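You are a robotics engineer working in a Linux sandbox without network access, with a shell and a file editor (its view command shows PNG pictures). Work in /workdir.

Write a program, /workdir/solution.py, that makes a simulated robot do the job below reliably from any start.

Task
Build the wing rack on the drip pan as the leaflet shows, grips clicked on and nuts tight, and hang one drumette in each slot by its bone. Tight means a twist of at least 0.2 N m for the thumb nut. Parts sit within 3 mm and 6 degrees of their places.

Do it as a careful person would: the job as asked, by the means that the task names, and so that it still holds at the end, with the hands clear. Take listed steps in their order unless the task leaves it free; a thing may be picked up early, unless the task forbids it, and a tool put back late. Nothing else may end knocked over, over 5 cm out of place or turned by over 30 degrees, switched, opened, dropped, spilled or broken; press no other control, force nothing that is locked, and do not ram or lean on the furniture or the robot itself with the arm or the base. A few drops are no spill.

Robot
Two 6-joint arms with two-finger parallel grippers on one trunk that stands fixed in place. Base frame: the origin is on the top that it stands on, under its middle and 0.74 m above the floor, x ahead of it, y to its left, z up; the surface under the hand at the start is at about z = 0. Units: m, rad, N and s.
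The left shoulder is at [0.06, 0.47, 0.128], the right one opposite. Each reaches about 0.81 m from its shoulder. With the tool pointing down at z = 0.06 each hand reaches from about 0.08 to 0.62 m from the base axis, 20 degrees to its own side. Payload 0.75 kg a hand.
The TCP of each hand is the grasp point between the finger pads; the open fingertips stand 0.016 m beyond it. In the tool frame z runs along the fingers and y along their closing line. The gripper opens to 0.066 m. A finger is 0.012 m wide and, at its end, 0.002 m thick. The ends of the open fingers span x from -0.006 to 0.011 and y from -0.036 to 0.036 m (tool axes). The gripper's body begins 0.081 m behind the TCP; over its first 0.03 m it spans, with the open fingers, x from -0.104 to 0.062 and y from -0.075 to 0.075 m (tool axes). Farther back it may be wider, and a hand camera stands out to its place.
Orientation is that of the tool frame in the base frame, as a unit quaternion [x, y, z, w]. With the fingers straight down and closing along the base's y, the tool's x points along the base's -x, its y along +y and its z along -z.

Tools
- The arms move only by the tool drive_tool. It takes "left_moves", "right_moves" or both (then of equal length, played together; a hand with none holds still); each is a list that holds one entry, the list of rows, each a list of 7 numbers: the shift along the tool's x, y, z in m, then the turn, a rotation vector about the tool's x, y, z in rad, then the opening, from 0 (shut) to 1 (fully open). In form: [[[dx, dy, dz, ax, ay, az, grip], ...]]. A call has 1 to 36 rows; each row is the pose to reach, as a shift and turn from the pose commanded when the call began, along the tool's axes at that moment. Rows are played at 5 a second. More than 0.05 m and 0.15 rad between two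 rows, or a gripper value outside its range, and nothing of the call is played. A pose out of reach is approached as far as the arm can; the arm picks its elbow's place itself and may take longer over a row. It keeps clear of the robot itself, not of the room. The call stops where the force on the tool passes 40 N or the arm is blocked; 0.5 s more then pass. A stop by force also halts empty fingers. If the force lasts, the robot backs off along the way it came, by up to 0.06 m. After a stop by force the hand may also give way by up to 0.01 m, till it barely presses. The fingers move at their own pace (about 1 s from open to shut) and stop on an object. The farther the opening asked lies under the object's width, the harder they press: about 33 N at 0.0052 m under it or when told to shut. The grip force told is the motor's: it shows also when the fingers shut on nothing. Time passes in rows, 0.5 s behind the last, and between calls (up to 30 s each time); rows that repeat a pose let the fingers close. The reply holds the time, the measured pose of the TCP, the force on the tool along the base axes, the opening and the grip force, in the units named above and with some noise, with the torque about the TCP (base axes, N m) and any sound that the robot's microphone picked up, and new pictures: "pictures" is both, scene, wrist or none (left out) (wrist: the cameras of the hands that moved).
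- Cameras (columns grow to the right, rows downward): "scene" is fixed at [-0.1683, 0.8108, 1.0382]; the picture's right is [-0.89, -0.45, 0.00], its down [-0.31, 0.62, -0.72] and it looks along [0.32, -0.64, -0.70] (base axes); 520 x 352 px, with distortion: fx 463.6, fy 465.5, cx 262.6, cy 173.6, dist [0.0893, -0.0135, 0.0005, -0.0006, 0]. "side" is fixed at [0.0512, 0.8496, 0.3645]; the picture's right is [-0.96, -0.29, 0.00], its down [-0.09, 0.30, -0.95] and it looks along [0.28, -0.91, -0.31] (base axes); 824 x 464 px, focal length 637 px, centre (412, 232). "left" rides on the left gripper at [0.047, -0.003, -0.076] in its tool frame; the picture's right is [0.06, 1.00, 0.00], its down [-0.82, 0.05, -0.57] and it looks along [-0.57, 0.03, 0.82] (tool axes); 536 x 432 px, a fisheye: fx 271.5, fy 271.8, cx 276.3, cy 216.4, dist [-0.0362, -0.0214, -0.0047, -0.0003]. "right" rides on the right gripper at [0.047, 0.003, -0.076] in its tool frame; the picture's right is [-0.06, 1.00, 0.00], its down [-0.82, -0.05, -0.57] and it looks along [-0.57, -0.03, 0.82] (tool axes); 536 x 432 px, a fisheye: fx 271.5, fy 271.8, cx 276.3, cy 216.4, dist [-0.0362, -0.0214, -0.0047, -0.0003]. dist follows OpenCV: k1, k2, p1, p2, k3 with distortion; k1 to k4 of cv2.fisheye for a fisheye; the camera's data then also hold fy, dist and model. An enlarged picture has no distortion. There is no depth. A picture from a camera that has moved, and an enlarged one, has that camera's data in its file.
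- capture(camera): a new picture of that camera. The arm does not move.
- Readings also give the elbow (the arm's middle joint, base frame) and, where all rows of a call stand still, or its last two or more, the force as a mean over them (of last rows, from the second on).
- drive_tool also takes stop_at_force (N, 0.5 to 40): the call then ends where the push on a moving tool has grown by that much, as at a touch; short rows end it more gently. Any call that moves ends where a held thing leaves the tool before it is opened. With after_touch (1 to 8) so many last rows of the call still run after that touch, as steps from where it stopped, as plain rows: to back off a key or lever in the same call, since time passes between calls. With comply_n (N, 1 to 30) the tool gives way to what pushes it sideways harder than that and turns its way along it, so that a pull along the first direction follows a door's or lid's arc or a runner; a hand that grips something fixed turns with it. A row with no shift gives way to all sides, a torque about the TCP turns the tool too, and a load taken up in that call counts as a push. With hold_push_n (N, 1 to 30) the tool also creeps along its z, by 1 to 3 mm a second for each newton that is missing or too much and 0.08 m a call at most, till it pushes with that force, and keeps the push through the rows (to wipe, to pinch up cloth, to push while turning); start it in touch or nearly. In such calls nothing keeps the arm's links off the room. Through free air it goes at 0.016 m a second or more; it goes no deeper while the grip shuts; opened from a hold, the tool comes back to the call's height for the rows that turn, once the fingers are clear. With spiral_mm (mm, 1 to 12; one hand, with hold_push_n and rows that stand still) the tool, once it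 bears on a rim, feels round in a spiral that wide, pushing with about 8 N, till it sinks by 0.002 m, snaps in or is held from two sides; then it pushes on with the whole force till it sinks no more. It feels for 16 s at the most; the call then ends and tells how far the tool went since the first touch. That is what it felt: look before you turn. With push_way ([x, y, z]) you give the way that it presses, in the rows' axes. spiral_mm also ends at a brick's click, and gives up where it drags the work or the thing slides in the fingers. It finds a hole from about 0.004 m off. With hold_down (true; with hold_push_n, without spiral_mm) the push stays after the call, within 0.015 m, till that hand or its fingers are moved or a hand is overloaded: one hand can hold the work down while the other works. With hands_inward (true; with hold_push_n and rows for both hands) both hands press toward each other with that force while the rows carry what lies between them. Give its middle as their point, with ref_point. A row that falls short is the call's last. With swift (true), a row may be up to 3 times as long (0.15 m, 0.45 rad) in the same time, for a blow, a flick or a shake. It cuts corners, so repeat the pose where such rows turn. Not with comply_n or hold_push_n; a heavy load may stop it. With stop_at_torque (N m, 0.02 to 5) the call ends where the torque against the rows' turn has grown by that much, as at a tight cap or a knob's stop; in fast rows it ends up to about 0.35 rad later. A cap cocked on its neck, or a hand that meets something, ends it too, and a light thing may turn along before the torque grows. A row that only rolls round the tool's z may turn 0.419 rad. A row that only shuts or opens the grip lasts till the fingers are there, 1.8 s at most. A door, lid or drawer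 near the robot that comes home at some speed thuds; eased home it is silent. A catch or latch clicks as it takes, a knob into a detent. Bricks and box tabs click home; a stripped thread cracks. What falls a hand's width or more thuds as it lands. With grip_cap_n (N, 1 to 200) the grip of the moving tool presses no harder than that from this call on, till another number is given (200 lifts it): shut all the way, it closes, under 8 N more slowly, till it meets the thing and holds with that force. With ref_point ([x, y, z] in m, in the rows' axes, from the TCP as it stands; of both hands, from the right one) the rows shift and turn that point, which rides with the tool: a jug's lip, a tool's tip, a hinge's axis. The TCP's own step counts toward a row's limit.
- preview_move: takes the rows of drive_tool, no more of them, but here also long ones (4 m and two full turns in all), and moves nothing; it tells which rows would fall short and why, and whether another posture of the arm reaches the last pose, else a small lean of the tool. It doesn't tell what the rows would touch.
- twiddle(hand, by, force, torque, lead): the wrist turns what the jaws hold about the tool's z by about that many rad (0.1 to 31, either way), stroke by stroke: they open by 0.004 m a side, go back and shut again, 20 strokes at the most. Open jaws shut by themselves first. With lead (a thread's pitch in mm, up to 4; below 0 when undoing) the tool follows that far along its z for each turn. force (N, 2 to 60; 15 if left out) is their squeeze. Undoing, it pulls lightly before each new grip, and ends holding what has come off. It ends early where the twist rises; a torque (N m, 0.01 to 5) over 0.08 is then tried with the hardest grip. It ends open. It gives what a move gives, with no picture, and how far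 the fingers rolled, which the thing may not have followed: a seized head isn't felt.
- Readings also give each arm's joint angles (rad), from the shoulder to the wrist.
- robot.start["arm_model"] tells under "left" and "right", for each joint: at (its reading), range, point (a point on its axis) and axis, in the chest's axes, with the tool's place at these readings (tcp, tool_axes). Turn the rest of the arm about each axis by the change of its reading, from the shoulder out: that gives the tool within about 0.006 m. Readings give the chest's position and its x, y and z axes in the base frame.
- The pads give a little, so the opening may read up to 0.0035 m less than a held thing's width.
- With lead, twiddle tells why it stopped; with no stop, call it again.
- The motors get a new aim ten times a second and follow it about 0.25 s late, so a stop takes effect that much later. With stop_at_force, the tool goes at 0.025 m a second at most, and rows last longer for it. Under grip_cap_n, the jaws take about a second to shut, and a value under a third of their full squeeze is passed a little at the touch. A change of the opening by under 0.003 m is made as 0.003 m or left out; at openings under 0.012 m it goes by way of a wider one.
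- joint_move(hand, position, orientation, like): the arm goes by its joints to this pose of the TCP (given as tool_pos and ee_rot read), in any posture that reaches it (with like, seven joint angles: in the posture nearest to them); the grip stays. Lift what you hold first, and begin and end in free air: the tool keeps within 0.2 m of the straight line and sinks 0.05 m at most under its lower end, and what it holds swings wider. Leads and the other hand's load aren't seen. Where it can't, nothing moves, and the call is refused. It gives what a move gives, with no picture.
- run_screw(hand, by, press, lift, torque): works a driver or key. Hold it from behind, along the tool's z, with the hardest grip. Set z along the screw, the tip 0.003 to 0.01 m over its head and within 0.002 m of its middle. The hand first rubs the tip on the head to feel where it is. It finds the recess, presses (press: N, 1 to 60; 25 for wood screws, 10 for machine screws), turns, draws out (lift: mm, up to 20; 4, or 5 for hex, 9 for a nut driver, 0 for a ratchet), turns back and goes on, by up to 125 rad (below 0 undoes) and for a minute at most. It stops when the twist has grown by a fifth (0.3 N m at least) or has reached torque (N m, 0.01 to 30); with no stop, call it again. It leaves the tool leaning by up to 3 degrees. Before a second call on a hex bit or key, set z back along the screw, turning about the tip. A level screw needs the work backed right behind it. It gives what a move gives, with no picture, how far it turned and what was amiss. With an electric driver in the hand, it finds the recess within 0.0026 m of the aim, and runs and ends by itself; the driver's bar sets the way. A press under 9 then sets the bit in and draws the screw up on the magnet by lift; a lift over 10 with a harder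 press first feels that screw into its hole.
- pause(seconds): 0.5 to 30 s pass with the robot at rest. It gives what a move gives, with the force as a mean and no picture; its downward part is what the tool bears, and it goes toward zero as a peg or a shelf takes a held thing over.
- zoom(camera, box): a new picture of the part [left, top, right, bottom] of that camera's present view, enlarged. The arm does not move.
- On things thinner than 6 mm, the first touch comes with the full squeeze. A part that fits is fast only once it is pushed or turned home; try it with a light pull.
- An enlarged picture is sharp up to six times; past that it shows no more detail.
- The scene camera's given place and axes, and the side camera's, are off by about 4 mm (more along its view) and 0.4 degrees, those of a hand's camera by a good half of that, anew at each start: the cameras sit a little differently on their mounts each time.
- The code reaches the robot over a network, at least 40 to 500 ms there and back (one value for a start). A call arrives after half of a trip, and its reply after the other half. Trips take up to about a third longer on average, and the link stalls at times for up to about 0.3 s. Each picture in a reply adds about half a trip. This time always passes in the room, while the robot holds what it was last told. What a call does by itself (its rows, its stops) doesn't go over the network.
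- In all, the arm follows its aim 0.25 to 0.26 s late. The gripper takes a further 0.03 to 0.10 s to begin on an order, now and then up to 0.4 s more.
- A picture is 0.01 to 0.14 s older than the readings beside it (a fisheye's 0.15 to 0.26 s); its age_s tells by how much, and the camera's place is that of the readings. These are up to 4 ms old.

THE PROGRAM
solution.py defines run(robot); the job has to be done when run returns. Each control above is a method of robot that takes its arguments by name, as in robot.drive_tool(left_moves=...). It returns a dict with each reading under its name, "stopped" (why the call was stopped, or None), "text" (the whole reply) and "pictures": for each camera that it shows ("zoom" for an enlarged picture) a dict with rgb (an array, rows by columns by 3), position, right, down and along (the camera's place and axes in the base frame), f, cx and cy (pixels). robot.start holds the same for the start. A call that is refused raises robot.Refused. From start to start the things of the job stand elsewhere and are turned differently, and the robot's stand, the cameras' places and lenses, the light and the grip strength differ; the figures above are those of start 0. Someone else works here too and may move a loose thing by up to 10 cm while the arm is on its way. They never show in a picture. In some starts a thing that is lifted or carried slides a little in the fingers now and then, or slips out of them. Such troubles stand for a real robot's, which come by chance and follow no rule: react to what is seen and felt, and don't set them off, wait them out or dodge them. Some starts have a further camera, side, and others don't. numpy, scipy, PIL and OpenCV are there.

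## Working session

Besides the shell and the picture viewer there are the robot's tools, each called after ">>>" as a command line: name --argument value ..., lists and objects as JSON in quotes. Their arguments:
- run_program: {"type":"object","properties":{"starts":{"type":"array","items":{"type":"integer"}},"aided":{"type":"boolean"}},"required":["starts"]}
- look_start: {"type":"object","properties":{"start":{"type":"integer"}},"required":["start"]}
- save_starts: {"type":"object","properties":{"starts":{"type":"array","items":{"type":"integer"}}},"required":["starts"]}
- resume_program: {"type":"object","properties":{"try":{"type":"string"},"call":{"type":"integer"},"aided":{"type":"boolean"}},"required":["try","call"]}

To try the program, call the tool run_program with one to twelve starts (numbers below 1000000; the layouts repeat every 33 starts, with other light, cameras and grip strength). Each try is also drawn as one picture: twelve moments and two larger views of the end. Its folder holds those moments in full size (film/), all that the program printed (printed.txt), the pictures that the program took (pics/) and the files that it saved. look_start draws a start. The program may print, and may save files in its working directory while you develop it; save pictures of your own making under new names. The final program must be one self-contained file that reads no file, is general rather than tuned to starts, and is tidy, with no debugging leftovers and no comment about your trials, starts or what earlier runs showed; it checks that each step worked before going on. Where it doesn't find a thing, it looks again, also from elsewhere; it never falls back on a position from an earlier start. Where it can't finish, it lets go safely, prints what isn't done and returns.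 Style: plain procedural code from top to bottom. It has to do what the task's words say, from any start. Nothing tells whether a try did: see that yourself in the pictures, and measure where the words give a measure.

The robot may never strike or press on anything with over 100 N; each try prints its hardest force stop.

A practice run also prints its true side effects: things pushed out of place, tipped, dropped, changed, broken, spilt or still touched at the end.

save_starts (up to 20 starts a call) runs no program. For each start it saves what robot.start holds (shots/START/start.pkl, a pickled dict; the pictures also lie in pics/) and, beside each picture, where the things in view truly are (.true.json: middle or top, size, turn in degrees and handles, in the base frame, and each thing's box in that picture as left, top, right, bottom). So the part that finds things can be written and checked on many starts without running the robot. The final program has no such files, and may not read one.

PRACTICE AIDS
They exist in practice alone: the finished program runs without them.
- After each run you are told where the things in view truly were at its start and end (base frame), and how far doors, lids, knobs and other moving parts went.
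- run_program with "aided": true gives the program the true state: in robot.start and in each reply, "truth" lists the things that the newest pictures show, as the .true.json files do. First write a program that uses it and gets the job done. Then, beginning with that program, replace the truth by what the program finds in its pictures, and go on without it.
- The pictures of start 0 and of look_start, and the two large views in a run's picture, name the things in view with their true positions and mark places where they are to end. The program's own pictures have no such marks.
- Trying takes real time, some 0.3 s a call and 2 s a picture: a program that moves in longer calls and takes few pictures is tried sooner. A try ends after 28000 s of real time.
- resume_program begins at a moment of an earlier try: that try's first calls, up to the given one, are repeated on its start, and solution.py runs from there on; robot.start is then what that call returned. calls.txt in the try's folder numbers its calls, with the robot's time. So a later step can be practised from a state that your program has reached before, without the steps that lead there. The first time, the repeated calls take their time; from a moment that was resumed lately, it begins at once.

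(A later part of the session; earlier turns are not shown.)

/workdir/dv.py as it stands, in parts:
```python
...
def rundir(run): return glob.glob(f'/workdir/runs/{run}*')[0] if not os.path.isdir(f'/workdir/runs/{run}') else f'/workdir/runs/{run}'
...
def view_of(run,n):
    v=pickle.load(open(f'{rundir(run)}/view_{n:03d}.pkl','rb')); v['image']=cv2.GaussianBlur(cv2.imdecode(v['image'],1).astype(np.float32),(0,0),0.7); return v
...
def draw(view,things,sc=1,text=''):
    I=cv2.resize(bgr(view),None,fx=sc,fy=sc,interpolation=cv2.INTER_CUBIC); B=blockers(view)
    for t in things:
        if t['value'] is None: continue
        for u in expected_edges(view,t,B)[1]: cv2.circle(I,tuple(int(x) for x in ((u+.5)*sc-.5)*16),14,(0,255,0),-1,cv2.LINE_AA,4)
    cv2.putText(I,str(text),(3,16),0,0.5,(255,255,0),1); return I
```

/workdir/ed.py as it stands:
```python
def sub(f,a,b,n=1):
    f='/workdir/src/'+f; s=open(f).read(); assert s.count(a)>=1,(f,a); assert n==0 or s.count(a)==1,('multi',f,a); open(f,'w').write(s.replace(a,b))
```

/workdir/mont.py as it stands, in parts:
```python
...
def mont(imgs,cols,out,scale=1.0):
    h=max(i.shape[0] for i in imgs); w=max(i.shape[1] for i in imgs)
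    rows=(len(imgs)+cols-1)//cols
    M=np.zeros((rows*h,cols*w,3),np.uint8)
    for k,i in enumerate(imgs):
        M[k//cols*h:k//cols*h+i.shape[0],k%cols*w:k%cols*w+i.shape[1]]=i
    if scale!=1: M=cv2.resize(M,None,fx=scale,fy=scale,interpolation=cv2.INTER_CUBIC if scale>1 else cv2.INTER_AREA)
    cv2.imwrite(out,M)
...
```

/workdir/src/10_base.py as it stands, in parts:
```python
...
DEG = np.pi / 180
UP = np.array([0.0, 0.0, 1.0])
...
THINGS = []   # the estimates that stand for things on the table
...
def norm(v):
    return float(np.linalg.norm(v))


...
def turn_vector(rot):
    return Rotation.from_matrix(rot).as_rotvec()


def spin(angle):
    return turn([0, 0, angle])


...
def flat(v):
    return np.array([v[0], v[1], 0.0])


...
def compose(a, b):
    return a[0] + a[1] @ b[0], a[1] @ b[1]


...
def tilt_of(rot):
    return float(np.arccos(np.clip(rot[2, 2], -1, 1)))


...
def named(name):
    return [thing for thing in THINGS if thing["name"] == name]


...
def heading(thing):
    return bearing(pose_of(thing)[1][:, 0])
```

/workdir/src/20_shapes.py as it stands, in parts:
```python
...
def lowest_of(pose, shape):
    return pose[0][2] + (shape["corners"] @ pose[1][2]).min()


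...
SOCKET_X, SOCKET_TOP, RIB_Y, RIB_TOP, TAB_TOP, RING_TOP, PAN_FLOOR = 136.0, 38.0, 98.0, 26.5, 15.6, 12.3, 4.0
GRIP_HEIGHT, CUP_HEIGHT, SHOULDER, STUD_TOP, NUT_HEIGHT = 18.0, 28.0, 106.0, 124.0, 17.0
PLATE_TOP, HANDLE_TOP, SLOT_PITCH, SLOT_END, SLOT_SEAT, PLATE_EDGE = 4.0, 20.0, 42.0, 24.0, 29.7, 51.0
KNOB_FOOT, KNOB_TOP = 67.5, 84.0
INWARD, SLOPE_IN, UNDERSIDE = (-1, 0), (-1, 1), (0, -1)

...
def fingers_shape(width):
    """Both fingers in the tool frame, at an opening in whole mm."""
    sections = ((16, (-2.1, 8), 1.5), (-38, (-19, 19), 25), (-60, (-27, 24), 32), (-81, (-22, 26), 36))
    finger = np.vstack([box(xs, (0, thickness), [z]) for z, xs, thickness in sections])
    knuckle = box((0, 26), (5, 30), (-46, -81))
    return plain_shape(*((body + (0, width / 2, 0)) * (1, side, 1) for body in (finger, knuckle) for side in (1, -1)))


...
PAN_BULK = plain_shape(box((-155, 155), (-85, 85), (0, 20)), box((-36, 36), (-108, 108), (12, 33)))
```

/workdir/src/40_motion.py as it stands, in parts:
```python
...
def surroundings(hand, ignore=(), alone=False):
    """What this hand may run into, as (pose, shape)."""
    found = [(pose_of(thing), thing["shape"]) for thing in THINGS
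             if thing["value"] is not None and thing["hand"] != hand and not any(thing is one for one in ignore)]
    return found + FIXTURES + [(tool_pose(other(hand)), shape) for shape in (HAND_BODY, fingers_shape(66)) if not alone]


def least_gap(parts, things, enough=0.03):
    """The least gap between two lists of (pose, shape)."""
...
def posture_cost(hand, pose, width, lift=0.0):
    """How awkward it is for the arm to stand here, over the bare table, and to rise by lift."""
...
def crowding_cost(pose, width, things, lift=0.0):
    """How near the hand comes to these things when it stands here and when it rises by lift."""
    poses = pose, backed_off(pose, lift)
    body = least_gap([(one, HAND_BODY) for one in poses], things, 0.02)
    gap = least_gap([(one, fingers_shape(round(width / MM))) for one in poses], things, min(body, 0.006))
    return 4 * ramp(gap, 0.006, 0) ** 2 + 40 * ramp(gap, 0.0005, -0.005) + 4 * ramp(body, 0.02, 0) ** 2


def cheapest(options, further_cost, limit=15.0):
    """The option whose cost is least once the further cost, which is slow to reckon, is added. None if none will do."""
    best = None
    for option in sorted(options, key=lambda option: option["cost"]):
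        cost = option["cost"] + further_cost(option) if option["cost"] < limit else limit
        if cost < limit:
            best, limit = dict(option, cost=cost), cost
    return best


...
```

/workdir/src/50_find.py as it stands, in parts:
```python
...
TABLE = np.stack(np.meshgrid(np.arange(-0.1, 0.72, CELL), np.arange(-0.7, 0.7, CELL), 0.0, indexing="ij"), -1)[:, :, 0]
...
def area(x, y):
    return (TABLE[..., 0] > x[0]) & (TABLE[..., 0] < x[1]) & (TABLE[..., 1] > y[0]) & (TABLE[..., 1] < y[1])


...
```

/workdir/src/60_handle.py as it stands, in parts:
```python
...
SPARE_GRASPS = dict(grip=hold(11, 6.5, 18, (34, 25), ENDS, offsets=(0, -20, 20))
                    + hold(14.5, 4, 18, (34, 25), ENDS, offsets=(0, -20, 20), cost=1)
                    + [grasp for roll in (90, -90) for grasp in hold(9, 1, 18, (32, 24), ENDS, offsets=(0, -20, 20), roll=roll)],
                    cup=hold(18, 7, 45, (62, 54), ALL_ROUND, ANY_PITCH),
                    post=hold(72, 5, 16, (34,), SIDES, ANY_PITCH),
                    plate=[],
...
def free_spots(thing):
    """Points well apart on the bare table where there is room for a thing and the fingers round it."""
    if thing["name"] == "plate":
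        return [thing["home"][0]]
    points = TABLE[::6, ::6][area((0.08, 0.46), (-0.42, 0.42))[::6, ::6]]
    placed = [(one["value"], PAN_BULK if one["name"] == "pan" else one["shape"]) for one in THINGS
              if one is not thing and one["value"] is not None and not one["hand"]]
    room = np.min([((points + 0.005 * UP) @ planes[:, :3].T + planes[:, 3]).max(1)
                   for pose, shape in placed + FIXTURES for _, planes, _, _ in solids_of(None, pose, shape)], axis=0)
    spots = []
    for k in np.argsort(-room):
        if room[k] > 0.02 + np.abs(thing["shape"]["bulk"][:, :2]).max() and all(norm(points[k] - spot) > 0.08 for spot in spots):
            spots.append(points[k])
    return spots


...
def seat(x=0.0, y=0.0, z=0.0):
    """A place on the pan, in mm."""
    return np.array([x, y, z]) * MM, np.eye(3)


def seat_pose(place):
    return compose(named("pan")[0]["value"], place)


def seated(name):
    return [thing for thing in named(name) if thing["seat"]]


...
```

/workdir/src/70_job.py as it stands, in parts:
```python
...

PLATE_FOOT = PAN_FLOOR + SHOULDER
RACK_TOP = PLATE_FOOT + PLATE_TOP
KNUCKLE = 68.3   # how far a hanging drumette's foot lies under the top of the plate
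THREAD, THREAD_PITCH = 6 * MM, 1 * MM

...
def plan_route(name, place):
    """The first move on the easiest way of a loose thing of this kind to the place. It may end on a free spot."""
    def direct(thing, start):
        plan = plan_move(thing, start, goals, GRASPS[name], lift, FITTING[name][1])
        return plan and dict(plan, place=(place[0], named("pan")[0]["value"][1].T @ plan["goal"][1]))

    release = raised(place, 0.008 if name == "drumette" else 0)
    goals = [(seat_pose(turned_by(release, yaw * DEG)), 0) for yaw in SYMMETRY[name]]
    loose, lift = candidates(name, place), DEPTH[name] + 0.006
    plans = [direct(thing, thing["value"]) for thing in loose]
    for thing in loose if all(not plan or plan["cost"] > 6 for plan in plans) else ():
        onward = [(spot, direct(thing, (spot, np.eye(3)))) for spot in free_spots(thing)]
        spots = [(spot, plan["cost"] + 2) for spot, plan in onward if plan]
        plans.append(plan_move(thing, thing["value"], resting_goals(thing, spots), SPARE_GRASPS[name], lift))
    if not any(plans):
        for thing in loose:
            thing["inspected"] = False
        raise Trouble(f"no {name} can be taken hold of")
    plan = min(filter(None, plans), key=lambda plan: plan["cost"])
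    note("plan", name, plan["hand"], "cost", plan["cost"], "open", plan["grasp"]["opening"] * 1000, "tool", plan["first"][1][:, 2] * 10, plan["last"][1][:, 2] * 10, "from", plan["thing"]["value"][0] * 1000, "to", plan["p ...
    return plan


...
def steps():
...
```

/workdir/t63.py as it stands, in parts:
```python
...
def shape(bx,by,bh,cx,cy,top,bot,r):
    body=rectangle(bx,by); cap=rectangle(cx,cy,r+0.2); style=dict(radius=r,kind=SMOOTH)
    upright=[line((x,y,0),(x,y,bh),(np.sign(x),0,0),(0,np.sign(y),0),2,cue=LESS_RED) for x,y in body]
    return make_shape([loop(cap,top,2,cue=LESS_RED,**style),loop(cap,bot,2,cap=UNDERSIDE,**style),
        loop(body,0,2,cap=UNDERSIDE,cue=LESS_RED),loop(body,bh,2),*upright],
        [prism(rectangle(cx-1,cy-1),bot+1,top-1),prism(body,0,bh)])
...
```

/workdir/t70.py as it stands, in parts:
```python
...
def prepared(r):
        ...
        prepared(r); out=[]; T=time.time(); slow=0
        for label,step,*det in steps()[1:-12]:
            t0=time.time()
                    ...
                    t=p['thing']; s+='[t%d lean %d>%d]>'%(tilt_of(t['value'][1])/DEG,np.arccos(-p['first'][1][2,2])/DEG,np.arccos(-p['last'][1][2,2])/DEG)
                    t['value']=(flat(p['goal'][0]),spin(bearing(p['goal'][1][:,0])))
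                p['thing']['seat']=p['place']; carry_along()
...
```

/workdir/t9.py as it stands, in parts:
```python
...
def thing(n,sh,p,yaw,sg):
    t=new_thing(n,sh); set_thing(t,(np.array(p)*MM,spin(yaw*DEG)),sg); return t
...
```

```bash
cd /workdir && python - <<'EOF'
from ed import sub
sub('60_handle.py','''    """Points well apart on the bare table where there is room for a thing and the fingers round it."""
    if thing["name"] == "plate":
        return [thing["home"][0]]
    points = TABLE[::6, ::6][area((0.08, 0.46), (-0.42, 0.42))[::6, ::6]]
    placed = [(one["value"], PAN_BULK if one["name"] == "pan" else one["shape"]) for one in THINGS
              if one is not thing and one["value"] is not None and not one["hand"]]
''','''    """Level points well apart, on the rack or the bare table, with room for a thing and the fingers round it."""
    if thing["name"] == "plate":
        return [thing["home"][0]]
    others = [one for one in THINGS if one is not thing and one["value"] is not None and not one["hand"]]
    depots = [seat_pose(place)[0] for place in DEPOTS[bool(seated("plate"))].get(thing["name"], ())]
    spots = [depot for depot in depots if all(one["seat"] or norm(one["value"][0] - depot) > 0.05 for one in others)]
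    points = TABLE[::6, ::6][area((0.08, 0.46), (-0.42, 0.42))[::6, ::6]]
    placed = [(one["value"], PAN_BULK if one["name"] == "pan" else one["shape"]) for one in others]
''')
sub('60_handle.py','''    spots = []
    for k in np.argsort(-room):''','''    for k in np.argsort(-room):''')
sub('60_handle.py','''def seat_pose(place):''','''# where things may be set down between two grasps, before the plate is on and after
PAN_DEPOTS = [seat(x, y, PAN_FLOOR) for x in (-75, 75) for y in (-42, 42)]
DEPOTS = dict(grip=PAN_DEPOTS, cup=PAN_DEPOTS), dict(nut=[seat(x, 0, RACK_TOP) for x in (-92, 92)])


def seat_pose(place):''')
sub('70_job.py','''PLATE_FOOT = PAN_FLOOR + SHOULDER
RACK_TOP = PLATE_FOOT + PLATE_TOP
KNUCKLE = 68.3   # how far a hanging drumette's foot lies under the top of the plate
''','')
sub('20_shapes.py','''KNOB_FOOT, KNOB_TOP = 67.5, 84.0
''','''KNOB_FOOT, KNOB_TOP, KNUCKLE = 67.5, 84.0, 68.3   # a drumette hangs on the plate at the height of its KNUCKLE
PLATE_FOOT, RACK_TOP = PAN_FLOOR + SHOULDER, PAN_FLOOR + SHOULDER + PLATE_TOP
''')
sub('40_motion.py','limit=15.0','limit=24.0')
sub('60_handle.py','''    thing["inspected"] = False


# ----''','''    thing["inspected"] = tilt_of(thing["value"][1]) < 5 * DEG


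# ----''')
s=open('t70.py').read().replace("t['value']=(flat(p['goal'][0]),","s+='@%d,%d,%d '%tuple(p['goal'][0]*1000); t['value']=(flat(p['goal'][0])+lowest_of(p['goal'],t['shape'])*UP,").replace("steps()[1:-12]","steps()[1:-24]")
open('t70.py','w').write(s)
EOF
(timeout 500 python t70.py 032 > v/o1.txt 2>&1 &) ; timeout 500 python t70.py 033 2>&1 | cut -c1-330; sleep 10; cat v/o1.txt | cut -c1-330
```

```text
2 gr:r4.4 gr:r6.5[t0 lean 0>0]>@304,-30,3 l2.6 cu:r1.0 pan l0.2 po:r0.2 po:r1.8 pl:l0.2 nu:r0.3 nu:r8.6[t89 lean 19>50]>@348,43,116 l0.9 t 5 max 3
13 gr:r3.8 gr:r5.9[t0 lean 0>0]>@290,21,4 l2.5 cu:l0.7 pan l0.0 po:r0.3 po:r1.8 pl:l0.2 nu:r0.4 nu:r3.2[t0 lean 10>10]>@158,53,114 l0.7 t 5 max 2
16 gr:r7.8[t0 lean 19>20]>@292,24,4 r2.6 gr:r11.6[t0 lean 0>0]>@292,24,4 l2.5 cu:r2.5 pan l0.0 po:r0.5 po:r1.8 pl:l0.2 nu:r1.6 nu:r2.8[t0 lean 0>0]>@170,-85,0 l0.5 t 35 max 26
17 gr:r3.2 !!grip 2 no grip can be taken hold of cu:r0.6 pan r0.0 po:r0.2 po:r0.2 pl:l1.4 nu:r0.4 nu:r5.3[t54 lean 44>10]>@95,-250,0 r1.1 t 17 max 14
18 gr:r10.9[t31 lean 40>40]>@296,3,3 r2.8 gr:r13.7[t89 lean 0>50]>@291,3,9 l2.5 cu:r0.8 pan r0.0 po:r0.2 po:r0.2 pl:l1.2 nu:r0.3 nu:r1.2 t 17 max 13
24 gr:r4.6 gr:r12.3[t90 lean 0>50]>@285,16,9 l2.4 cu:r1.7 pan l0.0 po:r0.5 po:r1.8 pl:l0.2 nu:r1.6 nu:r2.8[t0 lean 0>0]>@140,-70,0 l0.1 t 4 max 2
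26 gr:r3.6 gr:r7.3[t0 lean 0>0]>@275,30,4 l2.5 cu:l0.6 pan l0.0 po:r0.2 po:r1.8 pl:l0.2 nu:r2.8 nu:r2.8[t0 lean 9>10]>@143,78,114 l0.4 t 5 max 3
0 gr:r4.1 gr:r5.8[t0 lean 0>0]>@293,1,3 l2.5 cu:r0.6 pan r0.0 po:r0.2 po:r0.2 pl:l1.4 nu:r0.2 nu:r4.1 t 4 max 3
3 gr:r3.7 gr:r7.4[t5 lean 26>29]>@212,22,4 l2.5 cu:r0.9 pan l0.0 po:r0.3 po:r1.8 pl:l0.2 nu:r0.8 nu:r3.2[t0 lean 9>10]>@158,59,114 l0.6 t 6 max 4
4 gr:r3.6 gr:r11.9[t89 lean 0>50]>@292,14,9 l2.4 cu:r1.7 pan l0.0 po:r0.3 po:r1.8 pl:l0.2 nu:r0.4 nu:r3.0[t0 lean 10>10]>@158,53,114 l0.6 t 5 max 3
5 gr:r3.6 gr:r5.9[t0 lean 10>10]>@236,29,4 l2.5 cu:l0.7 pan l0.0 po:r0.2 po:r1.8 pl:l0.2 nu:r0.4 nu:r3.1[t0 lean 10>10]>@158,53,114 l0.6 t 5 max 2
6 gr:r3.0 gr:r5.7[t0 lean 0>0]>@249,29,3 l2.5 cu:r1.6 pan l0.0 po:r0.3 po:r1.8 pl:l0.2 nu:r0.4 nu:r3.0[t0 lean 10>10]>@158,53,114 l0.6 t 4 max 2
7 gr:r3.3 gr:r5.7[t0 lean 0>0]>@302,17,3 l2.5 cu:r1.7 pan l0.0 po:r0.3 po:r1.8 pl:l0.2 nu:r0.4 nu:r3.4[t0 lean 10>10]>@158,54,114 l0.6 t 4 max 2
8 gr:r2.6 gr:r6.3[t0 lean 20>19]>@297,4,3 l2.5 cu:r0.6 pan r0.0 po:r0.2 po:r0.2 pl:l1.5 nu:r0.2 nu:r1.0 t 4 max 3
9 gr:r3.0 gr:r6.6[t0 lean 20>19]>@342,27,3 l2.6 cu:r0.9 pan l0.0 po:r0.4 po:r1.8 pl:l0.2 nu:r2.1 nu:r2.8[t0 lean 10>10]>@148,72,114 l0.4 t 5 max 2
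10 gr:r4.8 gr:r6.3[t0 lean 10>10]>@301,19,3 l2.4 cu:l0.6 pan l0.0 po:r0.3 po:r1.8 pl:l0.2 nu:r0.4 nu:r3.1[t0 lean 10>10]>@158,51,114 l0.7 t 5 max 2
11 gr:r3.0 gr:r5.3 cu:r0.7 pan r0.0 po:r0.2 po:r0.2 pl:l1.2 nu:r0.2 nu:r1.5 t 1 max 0
```

```bash
cd /workdir && cat > t71.py <<'EOF'
from t70 import *
out=[]
for r,k in (('033_start83',1),('033_start83',0),('033_start84',1),('033_start82',0),('033_start82',1)):
    prepared(r); t=named('grip')[k]
    print(r,k,t['value'][0]*1000,heading(t)/DEG,turn_vector(spin(-heading(t))@t['value'][1])/DEG,lowest_of(t['value'],t['shape'])*1000)
    things=surroundings('right',[t],alone=True); rows=[]
    for g in SPARE_GRASPS['grip']:
        f=compose(t['value'],g['pose'])
        if f[1][2,2]<-0.4 and abs(f[1][2,1])<0.5:
            pc=posture_cost('right',f,g['opening'],0.017)
            if pc<20: rows.append((pc+g['cost']+crowding_cost(f,g['opening'],things,0.017),pc,g['cost'],g['opening']*1000,*(g['pose'][0]*1000),*g['pose'][1][:,2],least_gap([(f,fingers_shape(round(g['opening']*1000)))],things)*1000,lowest_of(f,fingers_shape(round(g['opening']*1000)))*1000))
    print(len(rows)); print(np.array(sorted(rows)[:3]))
    ns=[int(l.split()[-1]) for l in open(rundir(r)+'/log.txt') if ' close grip' in l]
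    for n in ns[2*k:2*k+2]:
        I=draw(view_of(r,n),[t]); s=300/max(I.shape[:2]); out.append(cv2.resize(I,None,fx=s,fy=s))
mont(out,5,'v/a.png',1.0)
EOF
python t71.py
```

```text
033_start83 1 [ 326.3  -290.61    8.19] 30.57555508759556 [15.69 -9.63  1.33] 0.5694505906132771
92
[[20.51  0.25  3.12 25.   23.    0.   26.5   0.    0.   -1.   -0.82 16.94]
 [21.22  0.25  2.   34.   23.    0.   26.5   0.    0.   -1.   -1.07 15.74]
 [25.01  0.18  2.4  34.   25.04  0.   25.8  -0.17  0.   -0.98  8.34 16.51]]
033_start83 0 [ 295.45 -196.49    8.82] 137.21579488793483 [-0.04 -0.15 -0.  ] 8.731492290422304
192
[[ 0.33  0.24  0.   34.    3.    0.   20.5   0.    0.   -1.    5.11 13.29]
 [ 0.65  0.26  0.   34.   -3.    0.   20.5   0.    0.   -1.    5.11 13.29]
 [ 0.85  0.34  0.2  34.    1.3   0.   20.88  0.17  0.   -0.98  4.34 12.53]]
033_start84 1 [ 370.19 -287.39   10.88] 151.15408131399656 [-29.7   -9.1   -2.42] 1.4575429658362191
136
[[ 4.83  1.4   0.8  34.    3.81 -0.   20.21 -0.64  0.   -0.77 11.17  4.17]
 [ 4.95  1.43  1.8  34.   23.81 -0.   20.21 -0.64  0.   -0.77  4.28  7.4 ]
 [ 5.62  1.43  2.8  34.   25.42 -0.   25.62 -0.64  0.   -0.77  6.2  12.3 ]]
033_start82 0 [ 356.89 -105.78    9.3 ] 54.72745055396519 [-0.03  0.15  0.  ] 9.2083952942618
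74
[[  2.8    0.28   1.4   34.   -20.43   0.    20.95   0.34   0.    -0.94   4.    12.53]
 [  3.25   0.28   2.4   34.   -21.29   0.    26.8    0.34   0.    -0.94   9.86  18.38]
 [  3.39   0.64   1.6   34.    -3.4    0.    26.39   0.5    0.    -0.87   9.3   17.83]]
033_start82 1 [ 321.6  -206.72    1.1 ] -2.842719311253625 [ 0.08 -0.07  0.  ] 1.0448675662779814
192
[[  7.08   0.08   3.12  25.   -17.     0.    26.5    0.     0.    -1.     0.55  11.55]
 [  7.52   0.52   3.12  25.   -23.     0.    26.5    0.     0.    -1.     0.55  11.55]
 [ 14.29   0.17   3.33  25.   -19.13   0.    26.84   0.17   0.    -0.98  -0.26  10.74]]
```

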